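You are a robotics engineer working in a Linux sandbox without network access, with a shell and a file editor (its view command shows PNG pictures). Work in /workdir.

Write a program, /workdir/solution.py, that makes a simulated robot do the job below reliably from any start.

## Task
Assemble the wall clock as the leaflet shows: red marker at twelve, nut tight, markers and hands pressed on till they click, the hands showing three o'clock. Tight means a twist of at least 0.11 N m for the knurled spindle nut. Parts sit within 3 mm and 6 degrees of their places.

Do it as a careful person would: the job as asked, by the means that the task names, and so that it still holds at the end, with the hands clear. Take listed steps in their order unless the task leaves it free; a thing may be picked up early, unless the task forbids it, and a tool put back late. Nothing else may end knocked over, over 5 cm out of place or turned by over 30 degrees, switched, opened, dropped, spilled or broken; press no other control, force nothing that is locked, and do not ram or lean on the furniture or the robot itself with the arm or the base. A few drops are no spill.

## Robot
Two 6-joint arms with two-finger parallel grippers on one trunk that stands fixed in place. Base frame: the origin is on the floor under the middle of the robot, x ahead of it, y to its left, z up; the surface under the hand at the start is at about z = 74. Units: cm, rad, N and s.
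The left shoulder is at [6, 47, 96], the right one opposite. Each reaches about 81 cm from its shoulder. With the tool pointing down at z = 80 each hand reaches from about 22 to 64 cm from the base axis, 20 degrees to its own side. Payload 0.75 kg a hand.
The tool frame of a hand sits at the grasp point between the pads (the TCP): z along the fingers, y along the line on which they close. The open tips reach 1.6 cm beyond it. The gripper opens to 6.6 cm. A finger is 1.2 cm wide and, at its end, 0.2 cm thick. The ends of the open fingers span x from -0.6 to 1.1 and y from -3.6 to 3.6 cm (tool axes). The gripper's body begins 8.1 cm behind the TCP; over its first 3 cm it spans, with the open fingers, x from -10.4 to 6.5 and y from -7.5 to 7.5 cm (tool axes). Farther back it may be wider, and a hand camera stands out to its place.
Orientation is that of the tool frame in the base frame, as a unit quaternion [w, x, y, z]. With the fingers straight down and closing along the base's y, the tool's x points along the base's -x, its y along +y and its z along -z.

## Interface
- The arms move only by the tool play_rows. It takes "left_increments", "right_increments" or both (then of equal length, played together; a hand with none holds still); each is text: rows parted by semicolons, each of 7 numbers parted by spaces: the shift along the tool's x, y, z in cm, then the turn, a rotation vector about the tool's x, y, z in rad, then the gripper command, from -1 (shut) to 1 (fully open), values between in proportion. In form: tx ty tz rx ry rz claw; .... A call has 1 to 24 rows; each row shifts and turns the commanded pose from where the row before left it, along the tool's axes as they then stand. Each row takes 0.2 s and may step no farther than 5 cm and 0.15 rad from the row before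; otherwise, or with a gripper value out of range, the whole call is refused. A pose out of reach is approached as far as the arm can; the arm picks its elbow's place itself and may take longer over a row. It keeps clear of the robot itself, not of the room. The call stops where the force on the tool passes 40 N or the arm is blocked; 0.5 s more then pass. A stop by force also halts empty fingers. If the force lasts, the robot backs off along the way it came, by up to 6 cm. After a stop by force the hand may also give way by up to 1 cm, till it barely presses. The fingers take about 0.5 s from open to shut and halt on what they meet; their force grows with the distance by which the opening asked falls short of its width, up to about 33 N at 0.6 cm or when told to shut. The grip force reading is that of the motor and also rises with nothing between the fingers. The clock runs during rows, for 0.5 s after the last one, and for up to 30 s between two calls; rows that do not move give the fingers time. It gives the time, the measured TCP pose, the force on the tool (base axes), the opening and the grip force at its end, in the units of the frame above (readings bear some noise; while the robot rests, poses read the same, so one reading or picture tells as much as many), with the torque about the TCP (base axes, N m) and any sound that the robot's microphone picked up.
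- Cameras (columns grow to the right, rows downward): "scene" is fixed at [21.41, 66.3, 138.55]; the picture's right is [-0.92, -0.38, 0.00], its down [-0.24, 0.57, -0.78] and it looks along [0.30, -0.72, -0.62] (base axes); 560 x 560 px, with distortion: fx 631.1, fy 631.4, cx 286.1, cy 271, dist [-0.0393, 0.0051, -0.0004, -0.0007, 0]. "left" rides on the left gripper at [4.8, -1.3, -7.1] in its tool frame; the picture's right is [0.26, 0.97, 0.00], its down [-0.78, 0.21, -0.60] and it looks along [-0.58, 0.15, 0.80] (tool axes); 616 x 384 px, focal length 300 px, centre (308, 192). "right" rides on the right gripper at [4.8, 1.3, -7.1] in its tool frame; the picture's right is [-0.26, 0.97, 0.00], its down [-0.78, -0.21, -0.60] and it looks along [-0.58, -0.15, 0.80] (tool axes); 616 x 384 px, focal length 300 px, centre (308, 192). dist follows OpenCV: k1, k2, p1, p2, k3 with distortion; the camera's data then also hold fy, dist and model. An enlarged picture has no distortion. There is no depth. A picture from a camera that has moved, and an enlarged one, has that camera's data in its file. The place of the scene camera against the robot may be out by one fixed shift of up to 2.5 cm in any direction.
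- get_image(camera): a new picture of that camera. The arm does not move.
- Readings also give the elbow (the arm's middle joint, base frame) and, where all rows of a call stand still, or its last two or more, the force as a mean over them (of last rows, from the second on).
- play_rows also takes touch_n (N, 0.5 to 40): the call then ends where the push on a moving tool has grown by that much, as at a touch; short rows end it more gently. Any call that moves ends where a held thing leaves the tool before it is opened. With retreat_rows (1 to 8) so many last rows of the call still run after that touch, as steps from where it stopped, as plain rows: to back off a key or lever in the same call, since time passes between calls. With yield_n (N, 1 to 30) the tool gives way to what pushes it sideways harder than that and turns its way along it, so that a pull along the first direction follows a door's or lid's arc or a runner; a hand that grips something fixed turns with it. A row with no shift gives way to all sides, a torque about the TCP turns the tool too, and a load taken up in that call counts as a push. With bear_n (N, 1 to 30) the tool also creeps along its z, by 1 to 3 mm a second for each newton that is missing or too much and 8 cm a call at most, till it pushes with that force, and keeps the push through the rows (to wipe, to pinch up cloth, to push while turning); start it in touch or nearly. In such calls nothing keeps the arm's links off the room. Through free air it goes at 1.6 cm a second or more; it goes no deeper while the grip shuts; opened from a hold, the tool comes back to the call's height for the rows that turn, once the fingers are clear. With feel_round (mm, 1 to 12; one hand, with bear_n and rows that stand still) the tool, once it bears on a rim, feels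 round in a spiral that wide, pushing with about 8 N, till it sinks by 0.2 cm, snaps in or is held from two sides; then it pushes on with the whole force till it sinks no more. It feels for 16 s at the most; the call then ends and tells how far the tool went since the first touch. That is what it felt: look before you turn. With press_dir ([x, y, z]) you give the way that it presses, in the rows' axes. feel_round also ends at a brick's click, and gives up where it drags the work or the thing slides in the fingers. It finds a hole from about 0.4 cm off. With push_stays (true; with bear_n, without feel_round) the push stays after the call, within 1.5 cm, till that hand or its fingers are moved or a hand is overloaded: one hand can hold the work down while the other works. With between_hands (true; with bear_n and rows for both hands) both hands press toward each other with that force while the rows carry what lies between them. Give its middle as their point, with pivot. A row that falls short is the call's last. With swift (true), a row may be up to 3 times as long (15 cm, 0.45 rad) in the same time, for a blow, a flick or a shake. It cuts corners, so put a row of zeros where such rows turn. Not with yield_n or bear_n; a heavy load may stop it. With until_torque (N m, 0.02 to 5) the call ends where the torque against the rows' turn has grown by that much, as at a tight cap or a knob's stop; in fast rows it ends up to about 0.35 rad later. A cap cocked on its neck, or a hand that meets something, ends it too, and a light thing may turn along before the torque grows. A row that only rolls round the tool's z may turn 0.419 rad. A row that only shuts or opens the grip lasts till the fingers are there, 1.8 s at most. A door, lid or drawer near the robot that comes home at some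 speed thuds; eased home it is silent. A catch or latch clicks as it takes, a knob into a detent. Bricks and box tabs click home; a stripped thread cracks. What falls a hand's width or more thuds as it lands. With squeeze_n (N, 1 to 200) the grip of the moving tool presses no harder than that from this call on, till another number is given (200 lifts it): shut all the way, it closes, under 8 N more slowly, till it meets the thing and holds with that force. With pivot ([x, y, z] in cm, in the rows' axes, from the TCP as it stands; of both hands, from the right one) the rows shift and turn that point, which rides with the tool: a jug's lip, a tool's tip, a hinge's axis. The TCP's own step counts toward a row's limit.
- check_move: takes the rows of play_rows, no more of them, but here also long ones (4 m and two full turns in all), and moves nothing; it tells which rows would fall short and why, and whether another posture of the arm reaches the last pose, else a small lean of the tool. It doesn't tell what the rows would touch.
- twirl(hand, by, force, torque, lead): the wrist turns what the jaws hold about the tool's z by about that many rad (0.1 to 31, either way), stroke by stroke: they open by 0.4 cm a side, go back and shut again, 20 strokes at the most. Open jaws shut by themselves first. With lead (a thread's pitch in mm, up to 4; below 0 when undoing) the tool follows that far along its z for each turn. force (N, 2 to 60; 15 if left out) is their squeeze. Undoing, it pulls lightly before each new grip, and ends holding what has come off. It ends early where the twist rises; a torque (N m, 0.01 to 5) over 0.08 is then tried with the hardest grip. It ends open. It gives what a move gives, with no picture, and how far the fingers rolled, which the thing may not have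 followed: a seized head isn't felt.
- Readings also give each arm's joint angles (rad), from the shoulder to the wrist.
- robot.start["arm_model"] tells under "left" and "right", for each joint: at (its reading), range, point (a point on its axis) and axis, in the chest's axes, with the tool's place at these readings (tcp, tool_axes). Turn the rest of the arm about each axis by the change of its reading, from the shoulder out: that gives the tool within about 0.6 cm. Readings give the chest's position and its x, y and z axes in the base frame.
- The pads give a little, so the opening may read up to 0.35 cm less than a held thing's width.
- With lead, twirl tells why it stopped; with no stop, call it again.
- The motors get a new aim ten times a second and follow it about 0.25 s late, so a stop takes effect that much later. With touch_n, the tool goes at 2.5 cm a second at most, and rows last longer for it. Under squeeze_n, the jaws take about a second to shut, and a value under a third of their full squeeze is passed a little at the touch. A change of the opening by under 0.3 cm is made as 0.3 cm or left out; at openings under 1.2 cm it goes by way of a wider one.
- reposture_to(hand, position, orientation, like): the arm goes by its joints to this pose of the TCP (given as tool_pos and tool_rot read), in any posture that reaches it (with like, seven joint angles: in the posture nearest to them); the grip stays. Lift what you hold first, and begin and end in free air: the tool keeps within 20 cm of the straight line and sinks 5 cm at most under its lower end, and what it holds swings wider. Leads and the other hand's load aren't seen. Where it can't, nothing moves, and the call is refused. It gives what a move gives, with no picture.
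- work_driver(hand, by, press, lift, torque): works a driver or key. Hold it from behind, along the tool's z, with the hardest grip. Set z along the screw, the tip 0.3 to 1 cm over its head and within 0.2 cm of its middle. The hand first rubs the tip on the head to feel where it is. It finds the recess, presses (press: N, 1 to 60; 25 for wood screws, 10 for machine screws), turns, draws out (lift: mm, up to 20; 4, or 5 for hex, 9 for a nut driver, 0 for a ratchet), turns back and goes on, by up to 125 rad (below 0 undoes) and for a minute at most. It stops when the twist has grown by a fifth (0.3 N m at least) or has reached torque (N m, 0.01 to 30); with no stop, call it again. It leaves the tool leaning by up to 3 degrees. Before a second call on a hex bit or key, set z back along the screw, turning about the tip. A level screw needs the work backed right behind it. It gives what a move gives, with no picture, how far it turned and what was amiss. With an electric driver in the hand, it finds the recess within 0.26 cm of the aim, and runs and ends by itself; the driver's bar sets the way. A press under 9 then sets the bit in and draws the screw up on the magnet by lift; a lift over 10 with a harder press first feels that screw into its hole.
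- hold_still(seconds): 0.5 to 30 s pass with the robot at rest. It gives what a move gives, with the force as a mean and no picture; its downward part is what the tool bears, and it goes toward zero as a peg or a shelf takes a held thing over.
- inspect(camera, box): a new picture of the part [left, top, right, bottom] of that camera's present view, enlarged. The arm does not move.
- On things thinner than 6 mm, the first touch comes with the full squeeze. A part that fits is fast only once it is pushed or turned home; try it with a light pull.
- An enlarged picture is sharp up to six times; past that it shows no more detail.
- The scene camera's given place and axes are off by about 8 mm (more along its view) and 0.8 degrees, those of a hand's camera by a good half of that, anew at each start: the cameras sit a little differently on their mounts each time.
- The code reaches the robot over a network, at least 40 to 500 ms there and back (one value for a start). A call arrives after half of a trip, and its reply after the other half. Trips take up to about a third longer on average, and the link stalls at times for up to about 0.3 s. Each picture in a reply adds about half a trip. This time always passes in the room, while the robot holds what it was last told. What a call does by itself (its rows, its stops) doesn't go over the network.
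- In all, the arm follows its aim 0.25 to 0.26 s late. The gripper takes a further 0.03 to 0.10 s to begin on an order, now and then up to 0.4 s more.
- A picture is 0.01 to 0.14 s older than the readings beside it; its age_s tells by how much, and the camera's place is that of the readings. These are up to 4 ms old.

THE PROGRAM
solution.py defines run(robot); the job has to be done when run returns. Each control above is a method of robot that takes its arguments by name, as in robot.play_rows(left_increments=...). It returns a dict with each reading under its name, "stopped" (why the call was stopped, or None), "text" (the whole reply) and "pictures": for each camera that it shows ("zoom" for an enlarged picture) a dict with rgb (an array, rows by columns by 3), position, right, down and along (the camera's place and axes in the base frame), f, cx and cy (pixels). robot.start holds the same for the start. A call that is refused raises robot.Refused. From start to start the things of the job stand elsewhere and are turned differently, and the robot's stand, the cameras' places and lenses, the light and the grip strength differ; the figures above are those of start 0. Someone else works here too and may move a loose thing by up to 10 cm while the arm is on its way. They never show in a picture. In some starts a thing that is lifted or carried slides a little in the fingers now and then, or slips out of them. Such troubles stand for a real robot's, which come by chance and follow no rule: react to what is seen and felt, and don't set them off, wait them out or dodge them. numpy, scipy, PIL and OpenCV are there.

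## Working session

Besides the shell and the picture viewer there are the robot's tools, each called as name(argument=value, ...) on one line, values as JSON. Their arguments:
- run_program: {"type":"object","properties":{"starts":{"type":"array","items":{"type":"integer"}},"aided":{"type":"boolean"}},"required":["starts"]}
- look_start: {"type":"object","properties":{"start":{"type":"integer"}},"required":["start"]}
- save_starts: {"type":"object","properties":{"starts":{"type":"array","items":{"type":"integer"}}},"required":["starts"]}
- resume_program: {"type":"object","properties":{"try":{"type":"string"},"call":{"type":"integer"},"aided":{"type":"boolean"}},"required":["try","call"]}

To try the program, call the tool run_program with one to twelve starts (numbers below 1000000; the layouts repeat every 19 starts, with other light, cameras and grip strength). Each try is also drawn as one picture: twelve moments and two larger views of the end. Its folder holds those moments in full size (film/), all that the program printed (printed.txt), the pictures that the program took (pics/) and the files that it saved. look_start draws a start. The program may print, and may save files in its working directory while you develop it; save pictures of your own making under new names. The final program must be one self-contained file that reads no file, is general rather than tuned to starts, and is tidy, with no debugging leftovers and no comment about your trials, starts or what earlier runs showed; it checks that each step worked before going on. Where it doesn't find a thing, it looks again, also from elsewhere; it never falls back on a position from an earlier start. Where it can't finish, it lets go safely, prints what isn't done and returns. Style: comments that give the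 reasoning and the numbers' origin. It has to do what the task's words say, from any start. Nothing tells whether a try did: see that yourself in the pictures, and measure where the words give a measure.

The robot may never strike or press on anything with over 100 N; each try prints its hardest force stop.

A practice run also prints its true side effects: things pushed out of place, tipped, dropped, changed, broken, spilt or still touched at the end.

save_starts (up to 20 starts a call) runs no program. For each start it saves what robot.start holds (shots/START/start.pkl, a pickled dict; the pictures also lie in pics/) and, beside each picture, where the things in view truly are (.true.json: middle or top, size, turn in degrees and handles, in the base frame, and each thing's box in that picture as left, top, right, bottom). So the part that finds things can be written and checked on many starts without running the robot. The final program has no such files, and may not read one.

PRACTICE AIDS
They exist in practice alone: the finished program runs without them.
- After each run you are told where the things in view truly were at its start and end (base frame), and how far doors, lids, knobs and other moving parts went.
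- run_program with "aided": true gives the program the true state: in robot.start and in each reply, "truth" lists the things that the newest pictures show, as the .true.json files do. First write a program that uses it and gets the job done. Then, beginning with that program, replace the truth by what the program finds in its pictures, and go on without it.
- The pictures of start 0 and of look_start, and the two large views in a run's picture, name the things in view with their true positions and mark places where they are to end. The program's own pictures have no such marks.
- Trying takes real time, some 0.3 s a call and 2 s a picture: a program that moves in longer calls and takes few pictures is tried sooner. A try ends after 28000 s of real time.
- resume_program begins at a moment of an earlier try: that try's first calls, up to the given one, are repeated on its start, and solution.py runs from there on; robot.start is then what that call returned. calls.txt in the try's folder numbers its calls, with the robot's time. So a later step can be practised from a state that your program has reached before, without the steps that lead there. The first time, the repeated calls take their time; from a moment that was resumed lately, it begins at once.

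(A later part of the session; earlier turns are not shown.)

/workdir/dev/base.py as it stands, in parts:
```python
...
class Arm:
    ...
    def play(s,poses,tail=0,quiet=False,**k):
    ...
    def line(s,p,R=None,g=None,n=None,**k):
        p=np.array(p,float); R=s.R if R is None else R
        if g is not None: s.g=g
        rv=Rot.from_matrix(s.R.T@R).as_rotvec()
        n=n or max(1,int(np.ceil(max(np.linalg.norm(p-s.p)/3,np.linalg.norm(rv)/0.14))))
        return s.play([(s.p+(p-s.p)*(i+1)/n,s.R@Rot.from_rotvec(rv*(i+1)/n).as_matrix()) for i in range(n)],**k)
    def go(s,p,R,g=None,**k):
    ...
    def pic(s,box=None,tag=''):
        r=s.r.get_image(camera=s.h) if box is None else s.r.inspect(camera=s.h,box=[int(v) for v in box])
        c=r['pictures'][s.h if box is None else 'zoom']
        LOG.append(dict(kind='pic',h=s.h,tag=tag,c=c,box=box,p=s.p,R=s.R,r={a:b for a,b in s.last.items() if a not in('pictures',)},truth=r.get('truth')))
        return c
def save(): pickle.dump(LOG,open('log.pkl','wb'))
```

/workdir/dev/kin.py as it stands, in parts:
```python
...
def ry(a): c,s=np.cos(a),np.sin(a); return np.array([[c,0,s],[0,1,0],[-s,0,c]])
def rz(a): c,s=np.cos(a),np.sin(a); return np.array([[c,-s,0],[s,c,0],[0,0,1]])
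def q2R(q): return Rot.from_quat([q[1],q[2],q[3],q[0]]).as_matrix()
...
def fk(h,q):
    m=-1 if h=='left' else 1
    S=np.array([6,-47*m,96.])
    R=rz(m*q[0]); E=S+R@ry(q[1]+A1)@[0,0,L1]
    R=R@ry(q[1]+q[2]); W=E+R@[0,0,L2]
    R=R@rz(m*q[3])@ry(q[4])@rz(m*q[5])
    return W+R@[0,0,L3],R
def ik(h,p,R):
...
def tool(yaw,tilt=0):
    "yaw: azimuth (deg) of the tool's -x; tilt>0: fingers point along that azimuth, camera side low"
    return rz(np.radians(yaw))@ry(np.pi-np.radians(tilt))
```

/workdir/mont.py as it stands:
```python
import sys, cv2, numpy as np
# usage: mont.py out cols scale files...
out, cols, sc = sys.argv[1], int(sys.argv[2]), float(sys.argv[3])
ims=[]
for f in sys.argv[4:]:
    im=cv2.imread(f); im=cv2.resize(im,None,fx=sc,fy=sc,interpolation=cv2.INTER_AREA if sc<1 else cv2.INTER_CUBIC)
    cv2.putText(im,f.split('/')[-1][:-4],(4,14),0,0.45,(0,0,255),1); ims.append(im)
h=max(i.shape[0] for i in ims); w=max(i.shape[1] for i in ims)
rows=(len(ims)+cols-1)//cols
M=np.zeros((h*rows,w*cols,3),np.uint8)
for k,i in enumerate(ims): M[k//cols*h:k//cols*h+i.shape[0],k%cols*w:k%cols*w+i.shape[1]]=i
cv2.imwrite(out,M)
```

View /workdir/pics/m.png

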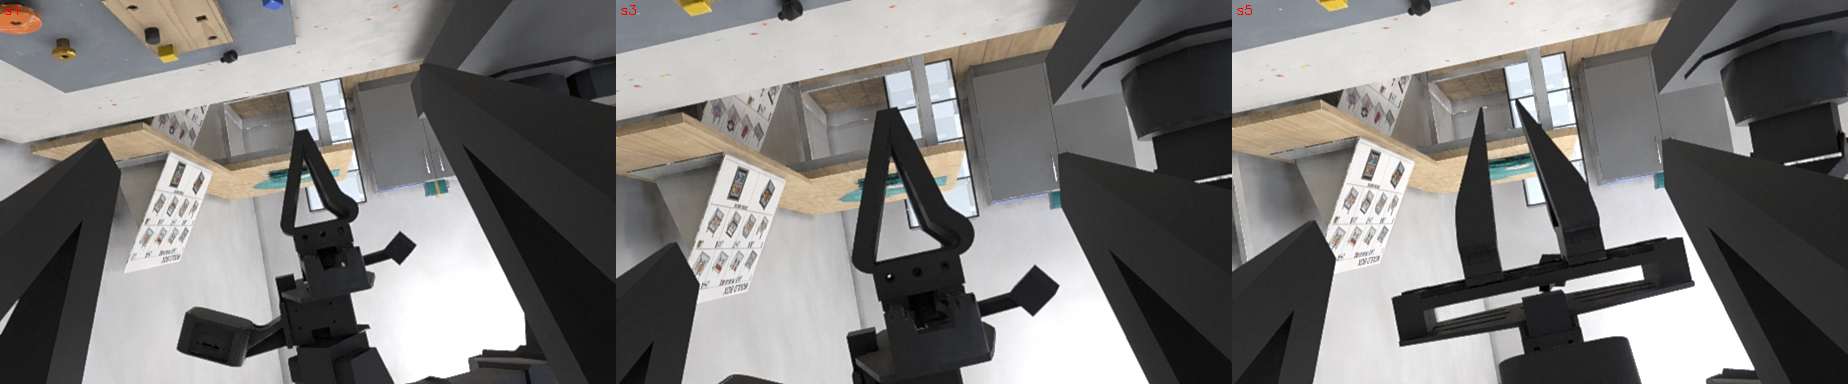

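```bash
cd /workdir; python3 - <<'E'
import sys; sys.path.insert(0,'dev')
from base import *
L=pickle.load(open(f'runs/005_start10/log.pkl','rb'))
prev=None
for i,e in enumerate(L[:64]):
    if e['kind']=='move' and e['h']=='left':
        r=e['r']; h=e['h']; err=np.array(r[h+'_tool_pos'])-e['p']
        if np.abs(err).max()>3: print(i,e['p'],err,ik(h,e['p'],e['R']),r[h+'_joint angles'],prev['r'][h+'_joint angles'],r['time']-prev['r']['time']); break
        prev=e
L=pickle.load(open(f'runs/005_start0/log.pkl','rb'))
S=[e for e in L if e['kind']=='pic' and e['tag']=='side']
lefts=[e for e in L if e['kind']=='move' and e['h']=='left']
out=[]
for k,le,pl in ((1,lefts[-2],'xz'),(3,lefts[-2],'xz'),(5,lefts[-1],'yz')):
    c=S[k]['c']; p=np.array(le['r']['left_tool_pos']); R=q2R(le['r']['left_tool_rot'])
    u,v=np.meshgrid(np.arange(-13,9,0.04),np.arange(-17,5,0.04))
    P=np.stack([u,0*u-1,v],-1) if pl=='xz' else np.stack([0*u,u,v],-1)
    W=P@R.T+p-c['position']; C=W@np.c_[c['right'],c['down'],c['along']]
    im=cv2.remap(c['rgb'][...,::-1],(C[...,0]/C[...,2]*c['f']+c['cx']).astype('f4'),(C[...,1]/C[...,2]*c['f']+c['cy']).astype('f4'),cv2.INTER_CUBIC)
    im=(255*(im/255.)**0.6).astype('u1')
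    for a in range(-13,9): cv2.line(im,(int((a+13)*25),0),(int((a+13)*25),550),(0,0,255) if a%5==0 else (0,200,200),1)
    for a in range(-17,5): cv2.line(im,(0,int((a+17)*25)),(550,int((a+17)*25)),(0,0,255) if a%5==0 else (0,200,200),1)
    out.append(im)
cv2.imwrite('pics/m.png',np.hstack(out))
E
```

```text
46 [33.81  8.83 91.35] [  1.87 -11.51  -1.54] [ 0.81  0.19  2.01  0.77  0.45 -1.12] [1.019, 1.21, 0.0, 0.066, 0.037, 1.916, 0.801] [1.021, 1.204, 0.0, 0.035, 0.033, 1.934, 0.799] 1.0999999999999943
```

View /workdir/pics/m.png

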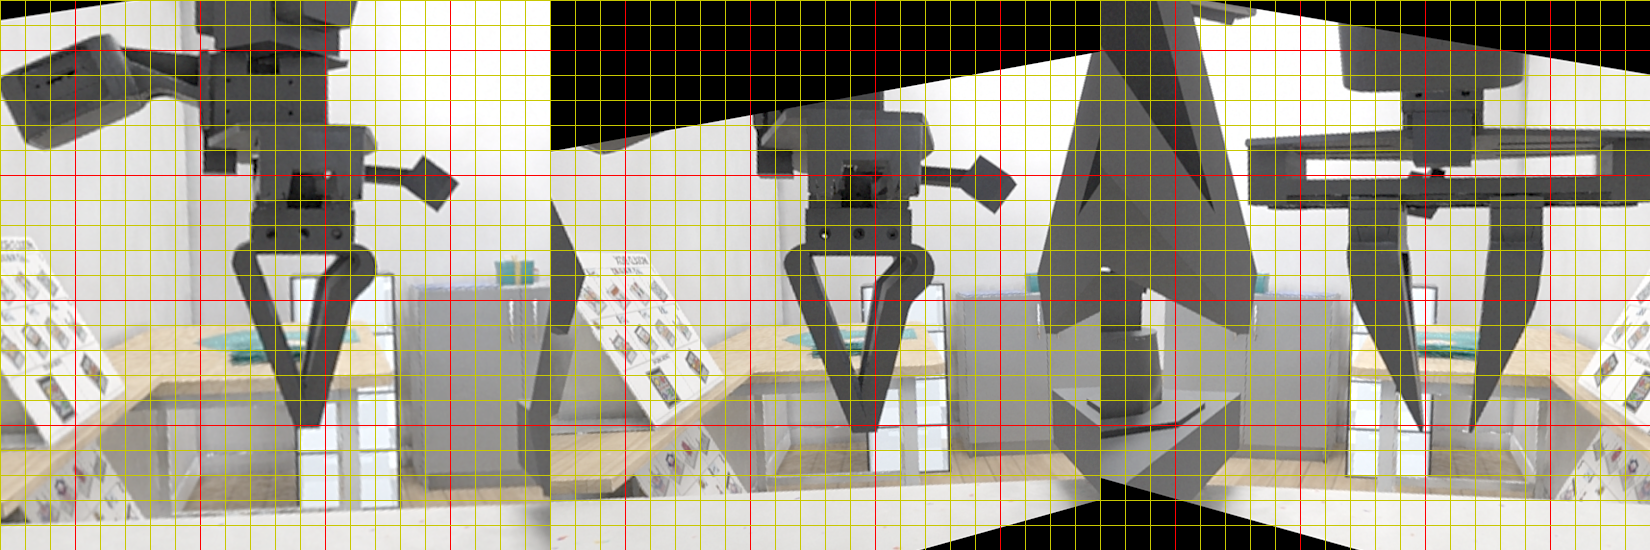

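```bash
cd /workdir
cat > dev/cal1.py <<'E'
import sys; sys.path.insert(0,'/workdir/dev')
from base import *
from scipy.optimize import least_squares
def blobs(rgb):
    g=rgb.max(2).astype('f4')
    bg=cv2.morphologyEx(cv2.GaussianBlur(g,(0,0),1),cv2.MORPH_CLOSE,cv2.getStructuringElement(cv2.MORPH_ELLIPSE,(45,45)))
    m=((g<0.6*bg)&(bg>0.7*np.percentile(g,97))).astype('u1')
    n,lab,st,ce=cv2.connectedComponentsWithStats(m)
    out=[]
    for i in range(1,n):
        if st[i,4]<30: continue
        x,y,w,h,a=st[i]
        if x==0 or y==0 or x+w==616 or y+h==384: continue
        pts=np.argwhere(lab==i)[:,::-1].astype('i4'); hull=cv2.convexHull(pts); mm=np.zeros_like(m); cv2.fillConvexPoly(mm,hull,1)
        if a/mm.sum()<0.85: continue
        ring=cv2.dilate(mm,np.ones((7,7),'u1'))&~cv2.dilate(mm,np.ones((3,3),'u1'))
        if np.percentile(g[ring>0],10)<0.6*np.percentile(g,97): continue
        out.append([*ce[i],a])
    return np.array(out)
def proj(c,R,t,P):
    C=(P-t)@R; return C[:,:2]/C[:,2:]*c['f']+[c['cx'],c['cy']]
data={}
for s in (0,10,13):
    L=pickle.load(open(f'/workdir/runs/005_start{s}/log.pkl','rb')); data[s]=[]
    for e in L:
        if e['kind']!='pic' or e['tag']!='dial': continue
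        D=[t for t in L[0]['r']['truth'] if 'dial' in t['name']][0]
        c=e['c']; R=np.c_[c['right'],c['down'],c['along']]; t=c['position']
        B=blobs(c['rgb'])
        if len(B)<6: continue
        d=np.c_[(B[:,:2]-[c['cx'],c['cy']])/c['f'],np.ones(len(B))]@R.T; W=t+d*((77.4-t[2])/d[:,2:])
        a=np.radians(D['yaw']+30*np.arange(12)); H=np.c_[D['centre'][0]+9*np.cos(a),D['centre'][1]+9*np.sin(a),77.4+0*a]
        best=None
        for i in range(len(B)):
            for j in range(12):
                o=W[i]-H[j]
                if np.linalg.norm(o)>4: continue
                dd=np.linalg.norm(W[:,None]-o-H,axis=2); sc=np.maximum(0,1.8-dd.min(1)).sum()
                if best is None or sc>best[0]: best=(sc,dd)
        if best is None: continue
        dd=best[1]; I=np.where(dd.min(1)<1.8)[0]; J=dd.argmin(1)[I]
        if len(I)<6: continue
        f=lambda x:(proj(c,Rot.from_rotvec(x[:3]).as_matrix()@R,t+x[3:],H[J])-B[I,:2]).ravel()
        x=least_squares(f,np.zeros(6),loss='soft_l1',f_scale=0.5).x
        k=np.linalg.norm(f(x).reshape(-1,2),axis=1)<1.0; I,J=I[k],J[k]
        if len(I)<7: continue
        x=least_squares(f,x).x
        Rt=Rot.from_rotvec(x[:3]).as_matrix()@R
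        h=e['h']; p=np.array(e['r'][h+'_tool_pos']); Rm=q2R(e['r'][h+'_tool_rot'])
        tip=t+x[3:]+Rt@R.T@(p-t)
        data[s].append(dict(h=h,q=np.delete(e['r'][h+'_joint angles'],2),p=p,Rm=Rm,R=R,t=t,Rt=Rt,tt=t+x[3:],c=c,uv=B[I,:2],H=H[J],qc=ik(h,e['p'],e['R']),D=D))
        if s==0: print(h,len(I),'res %.2f'%np.sqrt((f(x)**2).mean()),'rot',np.degrees(x[:3]),'cam',x[3:],'tcp',tip-p,'q',data[s][-1]['q'])
pickle.dump(data,open('/workdir/dev/cal1.pkl','wb'))
print({s:len(v) for s,v in data.items()})
E
python3 dev/cal1.py
```

```text
left 7 res 0.06 rot [ 2.05 -2.68 -4.99] cam [ 0.1   0.18 -0.66] tcp [ 0.26 -0.34 -0.31] q [ 1.16  0.85  0.68 -0.41  1.35  1.05]
left 7 res 0.05 rot [ 1.52 -4.89 -3.36] cam [-1.13 -0.82 -1.02] tcp [-0.47 -0.52 -1.16] q [0.59 0.86 0.83 0.76 1.19 1.79]
left 7 res 0.07 rot [ 1.5  -2.52 -4.84] cam [ 0.49 -0.36 -0.67] tcp [ 0.26 -0.5  -0.67] q [ 0.85  0.9   0.63  0.09  1.36 -0.33]
left 7 res 0.09 rot [ 1.89 -2.4  -5.22] cam [ 0.25  0.21 -0.58] tcp [ 0.39 -0.31 -0.29] q [ 1.05  0.71  0.89 -0.3   1.28  0.89]
left 7 res 0.04 rot [ 1.48 -2.69 -4.92] cam [ 0.51 -0.24 -0.69] tcp [ 0.31 -0.48 -0.62] q [ 0.88  0.78  0.78  0.06  1.29 -0.17]
left 7 res 0.09 rot [ 2.12 -2.17 -4.83] cam [-0.06  0.26 -0.56] tcp [ 0.26 -0.22 -0.2 ] q [ 1.18  1.02  0.47 -0.47  1.52  1.31]
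left 10 res 0.09 rot [ 1.56 -2.49 -5.06] cam [ 0.14  0.21 -0.73] tcp [ 0.32 -0.27 -0.44] q [ 1.1   0.83  0.7  -0.26  1.43  0.88]
right 11 res 0.13 rot [-1.36 -0.73  1.75] cam [-0.62  0.14 -0.85] tcp [-0.6   0.3  -0.77] q [ 1.01  0.38  1.68 -0.5   0.79  1.05]
right 11 res 0.09 rot [-1.05 -0.65  1.6 ] cam [-0.78  0.29 -0.83] tcp [-0.69  0.4  -0.73] q [ 1.06  0.39  1.42 -0.37  1.16  1.18]
right 10 res 0.06 rot [-1.12 -0.88  1.38] cam [-0.43 -0.64 -0.44] tcp [-0.42 -0.72 -0.48] q [ 0.74  0.83  0.63 -0.02  1.69 -0.57]
right 12 res 0.07 rot [-1.09 -0.65  1.67] cam [-0.73  0.2  -0.8 ] tcp [-0.67  0.33 -0.71] q [ 1.07  0.41  1.46 -0.39  1.09  1.12]
right 12 res 0.06 rot [-0.99 -0.78  1.48] cam [-0.81 -0.24 -0.67] tcp [-0.77 -0.21 -0.63] q [ 0.82  0.48  1.12 -0.03  1.43  0.25]
right 10 res 0.07 rot [-1.31 -1.09  1.72] cam [-0.43 -0.39 -0.69] tcp [-0.49 -0.37 -0.72] q [ 0.7   0.36  1.56  0.14  0.92 -0.41]
right 9 res 0.07 rot [-0.99 -0.88  1.25] cam [-0.03 -0.67 -0.44] tcp [-0.03 -0.77 -0.52] q [ 0.71  0.98  0.29  0.02  1.86 -0.99]
right 12 res 0.07 rot [-0.98 -0.3   1.44] cam [-0.58  0.4  -0.9 ] tcp [-0.46  0.51 -0.79] q [ 1.15  0.87  0.88 -0.54  1.43  1.61]
right 8 res 0.07 rot [-0.81 -0.54  1.39] cam [-0.79 -0.35 -0.58] tcp [-0.77 -0.32 -0.56] q [ 0.83  0.96  0.41 -0.01  1.72  0.23]
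right 9 res 0.10 rot [-1.18 -0.66  1.67] cam [-0.69  0.06 -0.81] tcp [-0.64  0.18 -0.73] q [ 0.95  0.59  1.29 -0.36  0.99  0.91]
right 8 res 0.06 rot [-0.61 -0.44  1.32] cam [-0.88  0.54 -0.63] tcp [-0.75  0.57 -0.57] q [ 0.8   0.93  0.51 -0.04  1.68  1.22]
right 9 res 0.08 rot [-1.29 -0.91  1.74] cam [-0.62 -0.17 -0.76] tcp [-0.64 -0.07 -0.73] q [ 0.78  0.34  1.65 -0.09  0.79  0.23]
right 12 res 0.07 rot [-1.25 -1.41  1.56] cam [-0.1  -0.48 -0.73] tcp [-0.19 -0.56 -0.87] q [ 0.45  0.43  1.41  0.43  1.16 -1.32]
right 8 res 0.08 rot [-1.19 -1.38  1.45] cam [0.68 0.05 0.1 ] tcp [ 0.84 -0.15  0.05] q [ 0.97  0.71  0.98 -0.43  1.32 -1.81]
right 10 res 0.09 rot [-1.12 -1.24  1.51] cam [-0.16 -0.61 -0.65] tcp [-0.2  -0.7  -0.76] q [ 0.53  0.72  0.95  0.24  1.4  -1.13]
right 8 res 0.08 rot [-1.3  -1.26  1.62] cam [-0.41 -0.44 -0.76] tcp [-0.47 -0.44 -0.8 ] q [ 0.62  0.45  1.39  0.23  1.01 -0.62]
right 8 res 0.07 rot [-1.23 -0.81  1.7 ] cam [-0.67 -0.1  -0.76] tcp [-0.67 -0.   -0.71] q [ 0.91  0.48  1.4  -0.18  0.94  0.51]
right 9 res 0.07 rot [-1.03 -1.56  1.49] cam [0.63 0.11 0.01] tcp [ 0.81 -0.08 -0.07] q [ 0.91  0.62  1.06 -0.31  1.31 -1.99]
right 8 res 0.07 rot [-1.06 -1.16  1.28] cam [ 0.3  -0.47 -0.48] tcp [ 0.32 -0.62 -0.61] q [ 0.7   1.02  0.28  0.1   1.81 -1.37]
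right 8 res 0.04 rot [-1.33 -1.33  1.5 ] cam [0.6  0.03 0.11] tcp [ 0.76 -0.18  0.07] q [ 1.03  0.71  1.02 -0.48  1.4  -1.64]
right 12 res 0.09 rot [-0.86 -0.71  1.51] cam [-0.91  0.   -0.7 ] tcp [-0.84  0.06 -0.63] q [ 0.92  0.7   0.87 -0.08  1.48  0.67]
right 8 res 0.07 rot [-1.15 -1.02  1.26] cam [-0.58 -0.52 -0.57] tcp [-0.57 -0.57 -0.59] q [ 0.73  0.77  0.61  0.04  1.66 -0.38]
right 9 res 0.07 rot [-0.85 -1.38  1.4 ] cam [ 0.65 -0.   -0.2 ] tcp [ 0.79 -0.2  -0.31] q [ 0.77  0.77  0.71 -0.12  1.61 -2.17]
right 12 res 0.08 rot [-1.28 -0.6   1.59] cam [-0.6   0.28 -0.87] tcp [-0.55  0.44 -0.77] q [ 1.18  0.47  1.5  -0.65  1.01  1.42]
right 10 res 0.08 rot [-1.43 -1.28  1.32] cam [0.61 0.09 0.2 ] tcp [ 0.77 -0.12  0.17] q [ 1.07  0.71  0.91 -0.56  1.44 -1.68]
right 8 res 0.06 rot [-1.05 -0.92  1.54] cam [-0.6  -0.53 -0.63] tcp [-0.61 -0.54 -0.63] q [ 0.73  0.69  0.94  0.04  1.4  -0.27]
right 10 res 0.04 rot [-1.48 -0.79  1.23] cam [ 0.43 -0.33  0.28] tcp [ 0.54 -0.52  0.29] q [ 1.06  1.05  0.54 -0.66  1.7  -1.36]
right 11 res 0.05 rot [-1.19 -1.56  1.53] cam [-0.14 -0.4  -0.86] tcp [-0.27 -0.45 -1.01] q [ 0.37  0.52  1.42  0.63  1.14 -1.53]
right 7 res 0.09 rot [-0.4  -1.21  1.54] cam [-0.39  1.15 -0.21] tcp [-0.16  1.07 -0.21] q [0.54 0.65 1.13 0.39 1.23 1.82]
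right 11 res 0.05 rot [-1.06 -1.52  1.37] cam [-0.04 -0.43 -0.82] tcp [-0.13 -0.52 -0.99] q [ 0.35  0.66  1.04  0.53  1.41 -1.55]
{0: 37, 10: 40, 13: 53}
```

```bash
cd /workdir; cat > dev/cal2.py <<'E'
import sys; sys.path.insert(0,'/workdir/dev')
from base import *
from scipy.optimize import least_squares
data=pickle.load(open('/workdir/dev/cal1.pkl','rb'))
def rv(x): return Rot.from_rotvec(x).as_matrix()
def grav(h,q):
    # horizontal levers about joints 2,3,5 (rough)
    up=q[1]+A1; fo=q[1]+q[2]; p,R=fk(h,q); m=-1 if h=='left' else 1
    Z=R[:,2]; rad=rz(m*q[0])[:,0]
    t3=2*np.sin(fo)+1.0*(Z@rad)*0.4; t2=t3+3*np.sin(up)
    F=rz(m*q[0])@ry(fo); a4=m*F[:,2]; a5=(F@rz(m*q[3]))[:,1]
    com=Z*1.0-R[:,0]*0.15; T=np.cross(com,[0,0,-1])
    return np.array([0,t2/5,t3/2,T@a4,T@a5,T@Z*m*6])
for s in data:
  for h in ('left','right'):
    D=[d for d in data[s] if d['h']==h]
    if len(D)<12: continue
    for d in D:
        d['q']=ik(h,d['p'],d['Rm']) if ik(h,d['p'],d['Rm']) is not None else d['q']; d['g']=grav(h,d['q'])
    Rc=D[0]['Rm'].T@D[0]['R']; tc=D[0]['Rm'].T@(D[0]['t']-D[0]['p'])
    def model(x,d,use):
        q=d['q']+use[0]*x[:6]+use[1]*x[15:21]*d['g']+use[2]*x[21:27]*np.sign(d['g'])+use[3]*x[27:33]*np.clip((d['qc']-d['q'])/0.005,-1,1)
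        p,R=fk(h,q)
        Rt=R@rv(x[6:9])@Rc; t=p+R@(tc+x[9:12])+use[4]*x[12:15]
        return Rt,t
    for use in ([1,0,0,0,0],[1,0,0,0,1],[1,1,0,0,1],[1,1,1,0,1],[1,1,1,1,1]):
        def f(x):
            o=[]
            for d in D:
                Rt,t=model(x,d,use); c=np.array([*d['D']['centre'][:2],77.4])
                o+=[*Rot.from_matrix(Rt@d['Rt'].T).as_rotvec()*15,*(t-(c+(d['tt']-c)*(1+x[33])))]
            return np.r_[o,x*0.01]
        x=least_squares(f,np.zeros(34)).x; r=f(x)[:-34].reshape(-1,6)
        print(s,h,len(D),use,'rot deg',np.degrees(r[:,:3].std(0)/15),'pos',r[:,3:].std(0))
        if use[1] and not use[2] or use[3]: print('     dq',np.degrees(x[:6]),'camrot',np.degrees(x[6:9]),'campos',x[9:12],'base',x[12:15],'sc %.3f'%x[33],'\n     g',np.degrees(x[15:21]),'bl',np.degrees(x[21:27]),'fr',np.degrees(x[27:33]))
E
python3 dev/cal2.py
```

```text
0 right 30 [1, 0, 0, 0, 0] rot deg [0.19 0.19 0.19] pos [0.06 0.07 0.07]
0 right 30 [1, 0, 0, 0, 1] rot deg [0.12 0.14 0.17] pos [0.04 0.06 0.06]
0 right 30 [1, 1, 0, 0, 1] rot deg [0.11 0.12 0.16] pos [0.04 0.06 0.06]
     dq [ 0.01 -0.18  0.83 -1.1   0.02 -0.82] camrot [ 0.27  0.81 -0.2 ] campos [0.6  0.14 0.19] base [-0.31  0.37 -0.48] sc -0.004 
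     g [ 0.    0.1  -0.92 -0.27 -0.3   5.67] bl [0. 0. 0. 0. 0. 0.] fr [0. 0. 0. 0. 0. 0.]
0 right 30 [1, 1, 1, 0, 1] rot deg [0.1  0.13 0.15] pos [0.04 0.05 0.06]
0 right 30 [1, 1, 1, 1, 1] rot deg [0.09 0.12 0.1 ] pos [0.04 0.05 0.06]
     dq [ 0.04 -0.07  0.1  -1.12  0.07 -0.81] camrot [ 0.28  0.81 -0.16] campos [0.57 0.13 0.25] base [-0.31  0.36 -0.47] sc -0.006 
     g [ 0.    0.05 -0.31 -0.22 -0.33  4.31] bl [-0.   -0.07  0.1  -0.03 -0.05  0.02] fr [0.02 0.03 0.09 0.07 0.03 0.17]
10 left 15 [1, 0, 0, 0, 0] rot deg [0.27 0.14 0.18] pos [0.06 0.06 0.11]
10 left 15 [1, 0, 0, 0, 1] rot deg [0.18 0.11 0.18] pos [0.04 0.07 0.11]
10 left 15 [1, 1, 0, 0, 1] rot deg [0.17 0.1  0.18] pos [0.04 0.07 0.1 ]
     dq [ 1.29  0.82 -3.88 -4.52 -0.35  6.73] camrot [0.33 0.03 8.54] campos [ 0.31 -0.13  0.61] base [-0.39 -0.26 -0.12] sc 0.004 
     g [ 0.   -0.11  3.58  0.01 -0.42 -0.06] bl [0. 0. 0. 0. 0. 0.] fr [0. 0. 0. 0. 0. 0.]
10 left 15 [1, 1, 1, 0, 1] rot deg [0.15 0.11 0.18] pos [0.05 0.07 0.1 ]
10 left 15 [1, 1, 1, 1, 1] rot deg [0.13 0.11 0.15] pos [0.04 0.08 0.09]
     dq [ 1.28  0.71 -2.49 -4.49 -0.57  6.85] camrot [ 0.31 -0.    8.56] campos [ 0.3  -0.13  0.64] base [-0.4  -0.23  0.03] sc 0.003 
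     g [ 0.   -0.72  4.87 -0.34 -0.67  0.07] bl [ 0.    0.71 -2.49  0.07  0.04 -0.03] fr [-0.02  0.06  0.22 -0.03  0.14  0.17]
10 right 25 [1, 0, 0, 0, 0] rot deg [0.12 0.1  0.17] pos [0.06 0.06 0.04]
10 right 25 [1, 0, 0, 0, 1] rot deg [0.12 0.1  0.16] pos [0.05 0.05 0.04]
10 right 25 [1, 1, 0, 0, 1] rot deg [0.11 0.1  0.16] pos [0.05 0.05 0.04]
     dq [ 0.64 -0.49  0.62 -1.49 -0.02 -0.65] camrot [-0.05 -0.2   0.75] campos [-0.09 -0.03  0.36] base [ 0.12  0.13 -0.35] sc -0.002 
     g [ 0.    0.33 -0.47 -0.12  0.   -1.76] bl [-0.  0.  0.  0.  0.  0.] fr [0. 0. 0. 0. 0. 0.]
10 right 25 [1, 1, 1, 0, 1] rot deg [0.11 0.1  0.16] pos [0.05 0.05 0.04]
10 right 25 [1, 1, 1, 1, 1] rot deg [0.11 0.1  0.11] pos [0.04 0.04 0.03]
     dq [ 0.62 -0.17  0.08 -1.48 -0.01 -0.69] camrot [-0.04 -0.2   0.8 ] campos [-0.08 -0.03  0.36] base [ 0.09  0.13 -0.31] sc -0.001 
     g [-0.    0.19 -0.04 -0.16 -0.04 -2.85] bl [-0.   -0.17  0.08  0.02  0.01  0.03] fr [0.02 0.06 0.13 0.1  0.11 0.12]
13 left 28 [1, 0, 0, 0, 0] rot deg [0.15 0.27 0.14] pos [0.05 0.1  0.08]
13 left 28 [1, 0, 0, 0, 1] rot deg [0.13 0.17 0.13] pos [0.04 0.05 0.05]
13 left 28 [1, 1, 0, 0, 1] rot deg [0.12 0.15 0.13] pos [0.04 0.05 0.05]
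     dq [ 0.19  0.19 -0.32  0.23  0.79 -5.78] camrot [-0.1   0.21 -2.31] campos [-0.03  0.04  0.62] base [ 0.61  0.19 -0.13] sc -0.007 
     g [-0.   -0.37  0.61 -0.29 -0.15  1.08] bl [0. 0. 0. 0. 0. 0.] fr [0. 0. 0. 0. 0. 0.]
13 left 28 [1, 1, 1, 0, 1] rot deg [0.12 0.15 0.12] pos [0.04 0.05 0.05]
13 left 28 [1, 1, 1, 1, 1] rot deg [0.12 0.13 0.07] pos [0.04 0.04 0.05]
     dq [ 0.21  0.14 -0.31  0.22  0.81 -5.76] camrot [-0.11  0.21 -2.31] campos [-0.04  0.04  0.64] base [ 0.61  0.2  -0.12] sc -0.006 
     g [-0.   -0.51  0.92 -0.31 -0.31 -4.73] bl [ 0.    0.14 -0.31  0.02  0.03  0.06] fr [0.04 0.05 0.07 0.11 0.02 0.15]
13 right 25 [1, 0, 0, 0, 0] rot deg [0.33 0.22 0.18] pos [0.06 0.2  0.12]
13 right 25 [1, 0, 0, 0, 1] rot deg [0.17 0.13 0.11] pos [0.05 0.05 0.12]
13 right 25 [1, 1, 0, 0, 1] rot deg [0.15 0.1  0.11] pos [0.05 0.05 0.12]
     dq [ 0.25 -0.27  0.16 -1.71 -1.72 -2.72] camrot [ 0.24 -0.07  1.39] campos [-0.38 -0.12  0.51] base [-0.92  0.35 -0.39] sc -0.004 
     g [ 0.    0.06 -0.04 -0.34 -0.19 -0.05] bl [0. 0. 0. 0. 0. 0.] fr [0. 0. 0. 0. 0. 0.]
13 right 25 [1, 1, 1, 0, 1] rot deg [0.15 0.1  0.09] pos [0.05 0.05 0.12]
13 right 25 [1, 1, 1, 1, 1] rot deg [0.12 0.07 0.06] pos [0.05 0.05 0.11]
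     dq [ 0.23 -0.19  0.02 -1.68 -1.67 -2.82] camrot [ 0.27 -0.07  1.44] campos [-0.39 -0.12  0.53] base [-0.93  0.37 -0.38] sc -0.003 
     g [-0.    0.13  0.08 -0.21  0.25 -3.06] bl [ 0.   -0.19  0.02 -0.01 -0.09  0.05] fr [0.06 0.02 0.03 0.17 0.06 0.13]
```

```bash
cd /workdir
cat > dev/stiff.py <<'E'
import sys; sys.path.insert(0,'/workdir/dev')
from base import *
def jac(h,q):
    p,R=fk(h,q); J=np.zeros((6,6))
    for j in range(6):
        d=np.zeros(6); d[j]=1e-5; p2,R2=fk(h,q+d); J[:3,j]=(p2-p)/1e-5/100; J[3:,j]=Rot.from_matrix(R2@R.T).as_rotvec()/1e-5
    return J
import matplotlib
for s in (0,13):
  L=pickle.load(open(f'/workdir/runs/005_start{s}/log.pkl','rb'))
  for h in ('left','right'):
    E=[];T=[];Q=[]
    for e in L:
        if e['kind']!='move' or e['h']!=h: continue
        r=e['r']; q=np.delete(r[h+'_joint angles'],2); qc=ik(h,e['p'],e['R'])
        E.append(qc-q); T.append(jac(h,q).T@np.r_[r[h+'_force'],r[h+'_wrist_torque']]); Q.append(q)
    E=np.array(E);T=np.array(T);Q=np.array(Q)
    print(s,h)
    for j in range(6):
        a=np.polyfit(E[:,j],T[:,j],1); print('  j',j,'k %.1f off %.2f res %.2f'%(a[0],a[1],np.std(T[:,j]-np.polyval(a,E[:,j]))),'lag mrad',np.sort(E[:,j]*1000).round().astype(int)[::2])
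E
sed -i '/import matplotlib/d' dev/stiff.py; python3 dev/stiff.py
```

```text
0 left
  j 0 k -72.4 off 0.19 res 0.71 lag mrad [-6 -5 -4 -3 -3 -3 -2 -2 -1 -1  3  4  4  5  6  6  8  8]
  j 1 k 24.6 off 0.74 res 0.66 lag mrad [-43 -41 -38 -37 -36 -34 -31 -28 -20  -6  -5   3   6   7   8  12  14  20]
  j 2 k -80.6 off 0.71 res 2.19 lag mrad [-24 -17 -13 -12  -8  -3   2   7  10  11  12  12  15  18  20  22  27  63]
  j 3 k -9.8 off -0.00 res 0.17 lag mrad [-14 -12 -10 -10  -9  -9  -8  -7  -5  -4  -3  -2  -1   0   0   2   3   9]
  j 4 k 104.3 off 0.61 res 1.83 lag mrad [-23 -16 -13 -12 -10  -9  -9  -8  -6  -5  -2   0   3   5   7   7   9  12]
  j 5 k -0.2 off -0.00 res 0.03 lag mrad [-18  -6  -5  -2  -2  -1  -1   1   2   5   6   6   7   8   9  13  15  18]
0 right
  j 0 k 19.0 off 0.04 res 0.88 lag mrad [-8 -6 -5 -4 -4 -3 -2 -2 -2 -1  0  1  1  2  2  3  4  5]
  j 1 k 19.6 off 0.84 res 0.76 lag mrad [-56 -45 -40 -37 -35 -34 -33 -31 -20 -14  -8   0   1   6   7   7   9  13]
  j 2 k -29.6 off 0.59 res 2.58 lag mrad [ -8  -2  -1   1   2   5   7   9   9  10  12  16  17  21  23  24  25 123]
  j 3 k -4.9 off -0.01 res 0.21 lag mrad [-5 -5 -4 -4 -3 -2 -2  0  0  1  1  2  3  3  4  6  8 13]
  j 4 k 47.6 off 0.59 res 2.04 lag mrad [-63 -23 -19 -18 -13 -12  -9  -7  -5  -5  -4  -3  -2  -2   0   2   4   7]
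  j 5 k -1.4 off 0.00 res 0.03 lag mrad [-19 -16  -9  -9  -8  -6  -5  -3  -3   0   1   4   4   5   7   9  10  11]
13 left
  j 0 k -16.8 off -0.16 res 0.79 lag mrad [-6 -5 -5 -4 -3 -3 -2 -1 -1  1  2  3  3  4  4  4  5  5]
  j 1 k 24.8 off 0.84 res 0.77 lag mrad [-42 -35 -32 -32 -30 -27 -26 -25 -13  -1   5   9  10  12  13  14  17  18]
  j 2 k -169.3 off 0.29 res 2.18 lag mrad [-17 -17 -13  -9  -6  -5  -3  -1   1   4   6   8   8   9  10  10  11  34]
  j 3 k -2.8 off 0.05 res 0.19 lag mrad [-12  -7  -6  -5  -4  -3  -2   0   0   0   1   2   3   5   6   7   9  13]
  j 4 k 163.5 off 0.39 res 1.86 lag mrad [-16 -11  -8  -8  -6  -5  -3  -2  -2  -1   1   2   3   5   5   6  10  13]
  j 5 k -1.1 off -0.01 res 0.03 lag mrad [-16 -12  -9  -8  -5  -5  -3  -1   0   1   4   4   5   6   8  10  12  17]
13 right
  j 0 k -20.0 off 0.13 res 0.77 lag mrad [-6 -5 -3 -3 -1 -1  0  1  2  3  3  3  4  4  5  6  7  9]
  j 1 k 10.5 off 0.69 res 0.90 lag mrad [-43 -40 -39 -36 -31 -30 -28 -23 -15  -9  -6  -3  -1   2   4   4   6   9]
  j 2 k -71.4 off 1.17 res 2.17 lag mrad [-8 -6 -1  1  2  5  8  9 10 14 15 15 16 18 19 24 32 42]
  j 3 k -3.5 off -0.06 res 0.22 lag mrad [-18 -10  -7  -6  -5  -4  -3  -2  -2  -1  -1   0   1   3   4   5   8  12]
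  j 4 k 92.3 off 0.90 res 1.66 lag mrad [-21 -17 -14 -13  -8  -7  -7  -7  -6  -6  -5  -4  -2  -1   0   2   6  10]
  j 5 k -1.4 off 0.00 res 0.03 lag mrad [-17 -12  -8  -6  -5  -2  -1   1   3   4   6   7   9  10  10  10  13  19]
```

```bash
cd /workdir; cat > solution.py <<'E'
import sys; sys.path.insert(0,'/workdir/dev')
from base import *
def run(robot):
    L=Arm(robot,'left');R=Arm(robot,'right')
    out=[]
    # fingertips over the bare table
    for A,y in ((L,30),(R,-30)):
        A.go([28,y,92],tool(0),quiet=True)
        for g in (1,0.2,-0.5,-1):
            A.line(A.p,g=g,tail=4,quiet=True); A.pic(tag='tipfull'); A.pic([150,60,450,247],tag='tip')
        A.line(A.p,g=1,tail=2,quiet=True)
    A=R
    A.go([50,-12,88],tool(38,45),quiet=True)
    q0=ik('right',A.p,A.R); q=q0.copy()
    def rec(tag):
        r=A.play([fk('right',q)],quiet=True); out.append((tag,q.copy(),np.delete(r['right_joint angles'],2),np.array(r['right_tool_pos']),r['right_force'],r['right_wrist_torque'],r['time']))
    for j,st in ((0,3),(1,8),(2,6),(3,6),(4,6),(5,8)):
        for d in [1]*5+[0]*2+[-1]*10+[0]*2+[1]*5:
            q[j]+=d*st/1000; rec(j)
    pickle.dump(out,open('stair.pkl','wb'))
    save()
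E
```

```text
(no output)
```

run_program(starts=[2])

```text
start 2: the program ran to its end; ended at 152 s after 173 calls; force stops 0; side effects: none; picture: runs/006_start2/film.png
truly, at the start (base frame, cm): terrazzo clock dial middle [48.9, -5.5, 78.0], turned -88.0 degrees; centre rosette middle [61.0, 10.9, 76.3], turned -88.0 degrees; round hour marker middle [38.8, 8.3, 75.7], turned 24.0 degrees; round hour marker middle [40.5, 29.2, 75.7], turned -36.0 degrees; yellow square hour marker middle [51.6, 26.9, 75.8], turned 10.0 degrees; round hour marker middle [50.4, 13.1, 76.6], turned -88.0 degrees; round hour marker middle [54.0, 18.7, 75.7], turned 85.0 degrees; green square hour marker middle [51.6, -20.7, 75.8], turned -172.0 degrees; round hour marker middle [45.2, -20.9, 75.7], turned 92.0 degrees; round hour marker middle [41.0, -28.4, 75.7], turned 92.0 degrees; blue square hour marker middle [40.1, 17.2, 75.8], turned -20.0 degrees; round hour marker middle [58.5, -31.0, 75.7], turned 33.0 degrees; round hour marker middle [51.7, -34.3, 76.6], turned -88.0 degrees; red square hour marker middle [46.2, -34.4, 76.6], turned -88.0 degrees; knurled spindle nut middle [60.8, 19.4, 76.4], turned -88.0 degrees; short hour hand middle [62.7, -19.3, 76.3], turned -53.0 degrees
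truly, at the end (base frame, cm): terrazzo clock dial middle [48.9, -5.5, 78.0], turned -88.0 degrees; centre rosette middle [61.0, 10.9, 76.3], turned -88.0 degrees; round hour marker middle [38.8, 8.3, 75.7], turned 24.0 degrees; round hour marker middle [40.5, 29.2, 75.7], turned -36.0 degrees; yellow square hour marker middle [51.6, 26.9, 75.8], turned 10.0 degrees; round hour marker middle [50.4, 13.1, 76.6], turned -88.0 degrees; round hour marker middle [54.0, 18.7, 75.7], turned 85.0 degrees; round hour marker middle [45.2, -20.9, 75.7], turned 92.0 degrees; round hour marker middle [41.0, -28.4, 75.7], turned 92.0 degrees; blue square hour marker middle [40.1, 17.2, 75.8], turned -20.0 degrees; red square hour marker middle [46.2, -34.4, 76.6], turned -88.0 degrees; knurled spindle nut middle [60.8, 19.4, 76.4], turned -88.0 degrees; short hour hand middle [62.7, -19.3, 76.3], turned -53.0 degrees; clock work board middle [52.9, -5.4, 75.2], turned -88.0 degrees; clock leaflet middle [82.4, -10.6, 87.3], turned -90.0 degrees
```

```bash
cd /workdir; D=$(ls -d runs/*_start2 | tail -1); python3 - $D <<'E'
import sys; sys.path.insert(0,'dev')
from base import *
o=pickle.load(open(sys.argv[1]+'/stair.pkl','rb'))
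q0=o[0][1]-[.003,0,0,0,0,0]
for j in range(6):
    S=[e for e in o if e[0]==j]
    print(j,'cmd ',np.array([(e[1]-q0)[j]*1000 for e in S]).round().astype(int))
    print(j,'meas',np.array([(e[2]-q0)[j]*1000 for e in S]).round().astype(int))
    print('  others',np.array([(e[2]-e[1])*1000 for e in S]).round().astype(int)[[0,6,18,-1]].tolist())
    if j in(1,):print('  Fz',np.array([e[4][2] for e in S]))
L=pickle.load(open(sys.argv[1]+'/log.pkl','rb'))
S=[e for e in L if e['kind']=='pic' and e['tag']=='tip']
for k,e in enumerate(S): cv2.imwrite(f'pics/s{k}.png',(255*(e['c']['rgb'][...,::-1]/255)**0.7).astype('u1')); print(e['r'][e['h']+'_gripper_width'],end=' ')
E
python3 mont.py pics/m.png 3 1 pics/s[0-2].png pics/s[4-6].png
```

```text
0 cmd  [  3   6   9  12  15  15  15  12   9   6   3   0  -3  -6  -9 -12 -15 -15 -15 -12  -9  -6  -3   0]
0 meas [  0   6   6   7  13  14  14  14  11  11   6   2  -3  -3  -7 -10 -14 -14 -14 -14 -14 -12  -8  -5]
  others [[-3, -8, 4, 0, 5, 2], [-1, -4, -3, 2, 6, -1], [1, -3, -6, 9, 5, -10], [-5, -3, -5, 13, 5, -12]]
1 cmd  [  8  16  24  32  40  40  40  32  24  16   8   0  -8 -16 -24 -32 -40 -40 -40 -32 -24 -16  -8   0]
1 meas [-1  6 15 22 32 32 32 32 32 32 32 32 27 18 11  3 -4 -6 -6 -6 -6 -8 -6 -6]
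  others [[-3, -9, -5, -19, 1, 23], [-3, -8, -5, 77, 5, -76], [-1, 34, -6, 30, 1, -26], [0, -6, -5, 51, -1, -47]]
  Fz [ 2.   2.4  1.7  1.7  1.1  2.3  1.7  0.8  0.2 -2.1 -2.4 -2.2 -3.6 -3.7 -3.4 -3.  -3.5 -3.2 -3.3 -2.6 -0.6  0.   0.3  0.6]
2 cmd  [  6  12  18  24  30  30  30  24  18  12   6   0  -6 -12 -18 -24 -30 -30 -30 -24 -18 -12  -6   0]
2 meas [ -5  -1   1  15  16  18  18  18  18  13   8  -1  -8 -15 -20 -24 -31 -32 -32 -32 -31 -29 -17 -10]
  others [[-1, -4, -11, 53, 5, -49], [-1, -3, -12, 56, 1, -52], [-1, -1, -2, 23, 8, -24], [0, -1, -10, 49, -1, -45]]
3 cmd  [  6  12  18  24  30  30  30  24  18  12   6   0  -6 -12 -18 -24 -30 -30 -30 -24 -18 -12  -6   0]
3 meas [41 28 25 23 56 56 56 56 48 46 21 21 49 34  9 -8 32 35 35 20 20 -8 23 27]
  others [[0, 1, -10, 35, -1, -38], [-1, 1, -8, 26, 6, -26], [-1, 3, -8, 65, 5, -66], [-1, 3, -8, 27, 5, -33]]
4 cmd  [  6  12  18  24  30  30  30  24  18  12   6   0  -6 -12 -18 -24 -30 -30 -30 -24 -18 -12  -6   0]
4 meas [  5  10  19  29  29  29  29  33  29  17  17   3   3  -8  -9 -20 -22 -22 -22 -22 -22  -9  -9  -2]
  others [[-1, 3, -8, 25, -1, -31], [-1, 4, -6, 16, -1, -17], [-1, 4, -8, 25, 8, -21], [-1, 4, -6, 35, -2, -31]]
5 cmd  [  8  16  24  32  40  40  40  32  24  16   8   0  -8 -16 -24 -32 -40 -40 -40 -32 -24 -16  -8   0]
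5 meas [ 16  -1  35  11  49  51  51  18 -12  33   6 -24 -56 -15 -17 -40 -73 -73 -73 -35 -26 -24  16 -10]
  others [[-1, 4, -6, -3, -2, 8], [0, 6, -8, -7, -1, 11], [0, 6, -8, 37, 8, -33], [0, 6, -8, 9, 3, -10]]
6.6 4.0 1.6 0.0 6.6 4.0 1.6 0.0 
```

View /workdir/pics/m.png

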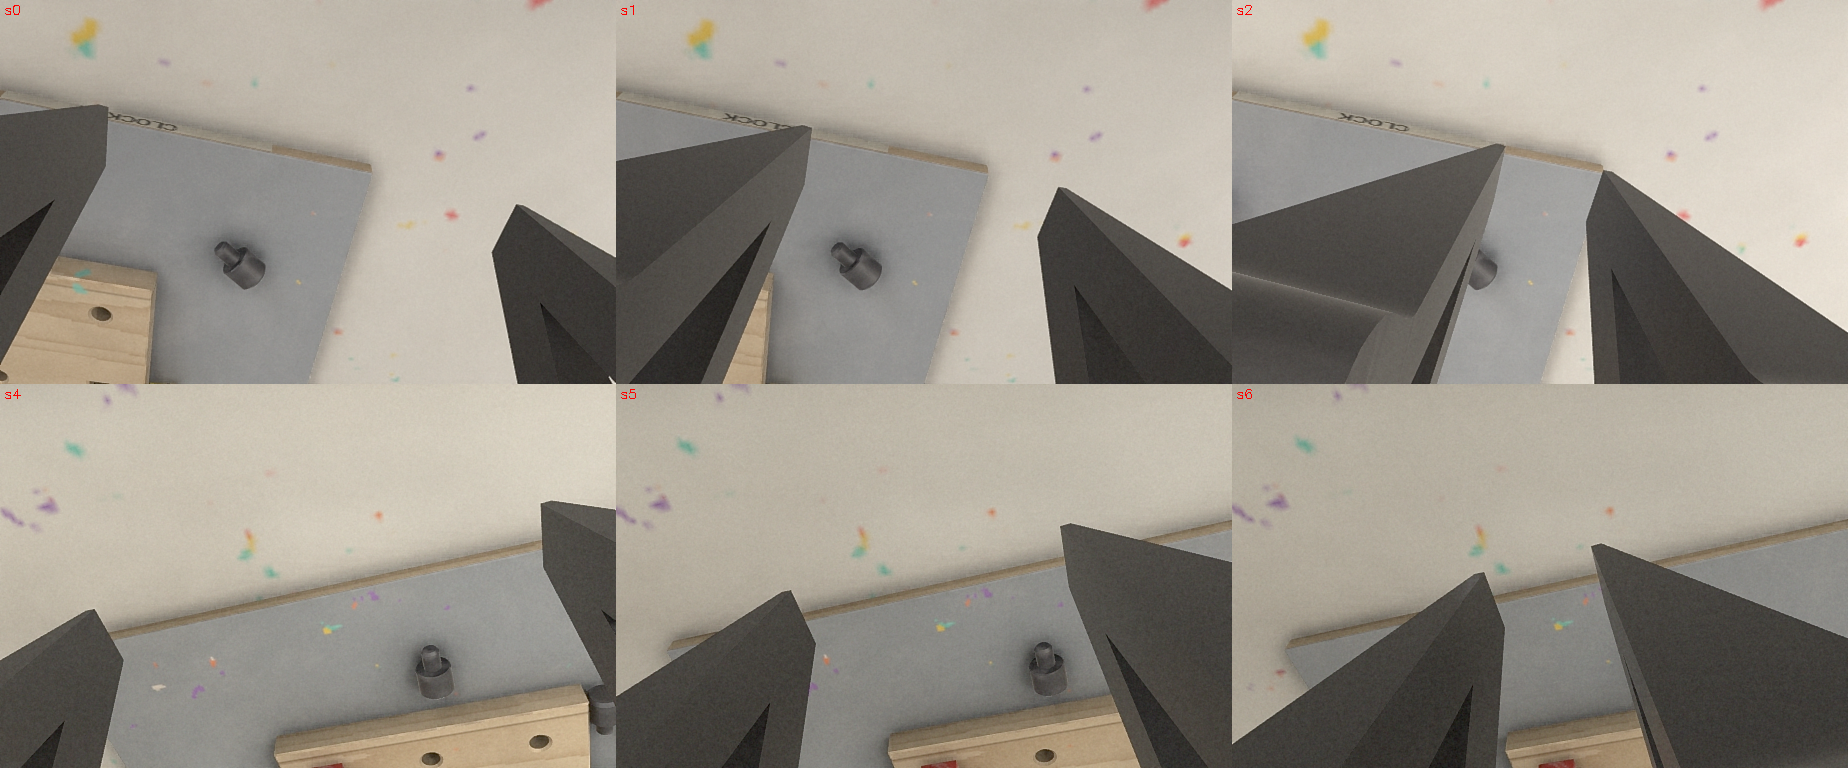

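```bash
cd /workdir; cp -r runs/006_start2/log.pkl dev/tips2.pkl; cat > solution.py <<'E'
import sys; sys.path.insert(0,'/workdir/dev')
from base import *
def run(robot):
    L=Arm(robot,'left');R=Arm(robot,'right')
    out=[]
    A=R
    A.go([46,-12,88],tool(38,10),quiet=True)
    q0=ik('right',A.p,A.R); q=q0.copy(); print(q0)
    def rec(tag):
        r=A.play([fk('right',q)],quiet=True); out.append((tag,q.copy(),np.delete(r['right_joint angles'],2),np.array(r['right_tool_pos']),r['right_force'],r['right_wrist_torque'],r['time'],q0))
    for j,st in ((0,1),(1,2),(2,2),(3,2),(4,2),(5,4)):
        for d in [1]*14+[0]*1+[-1]*14:
            q[j]+=d*st/1000; rec(j)
    pickle.dump(out,open('stair.pkl','wb'))
    print(robot.check_move(right_increments='0 0 0 0 0 0 1;-30 0 0 0 0 0 1')['text'])
    print(robot.hold_still(seconds=1)['text'])
    save()
E
```

```text
(no output)
```

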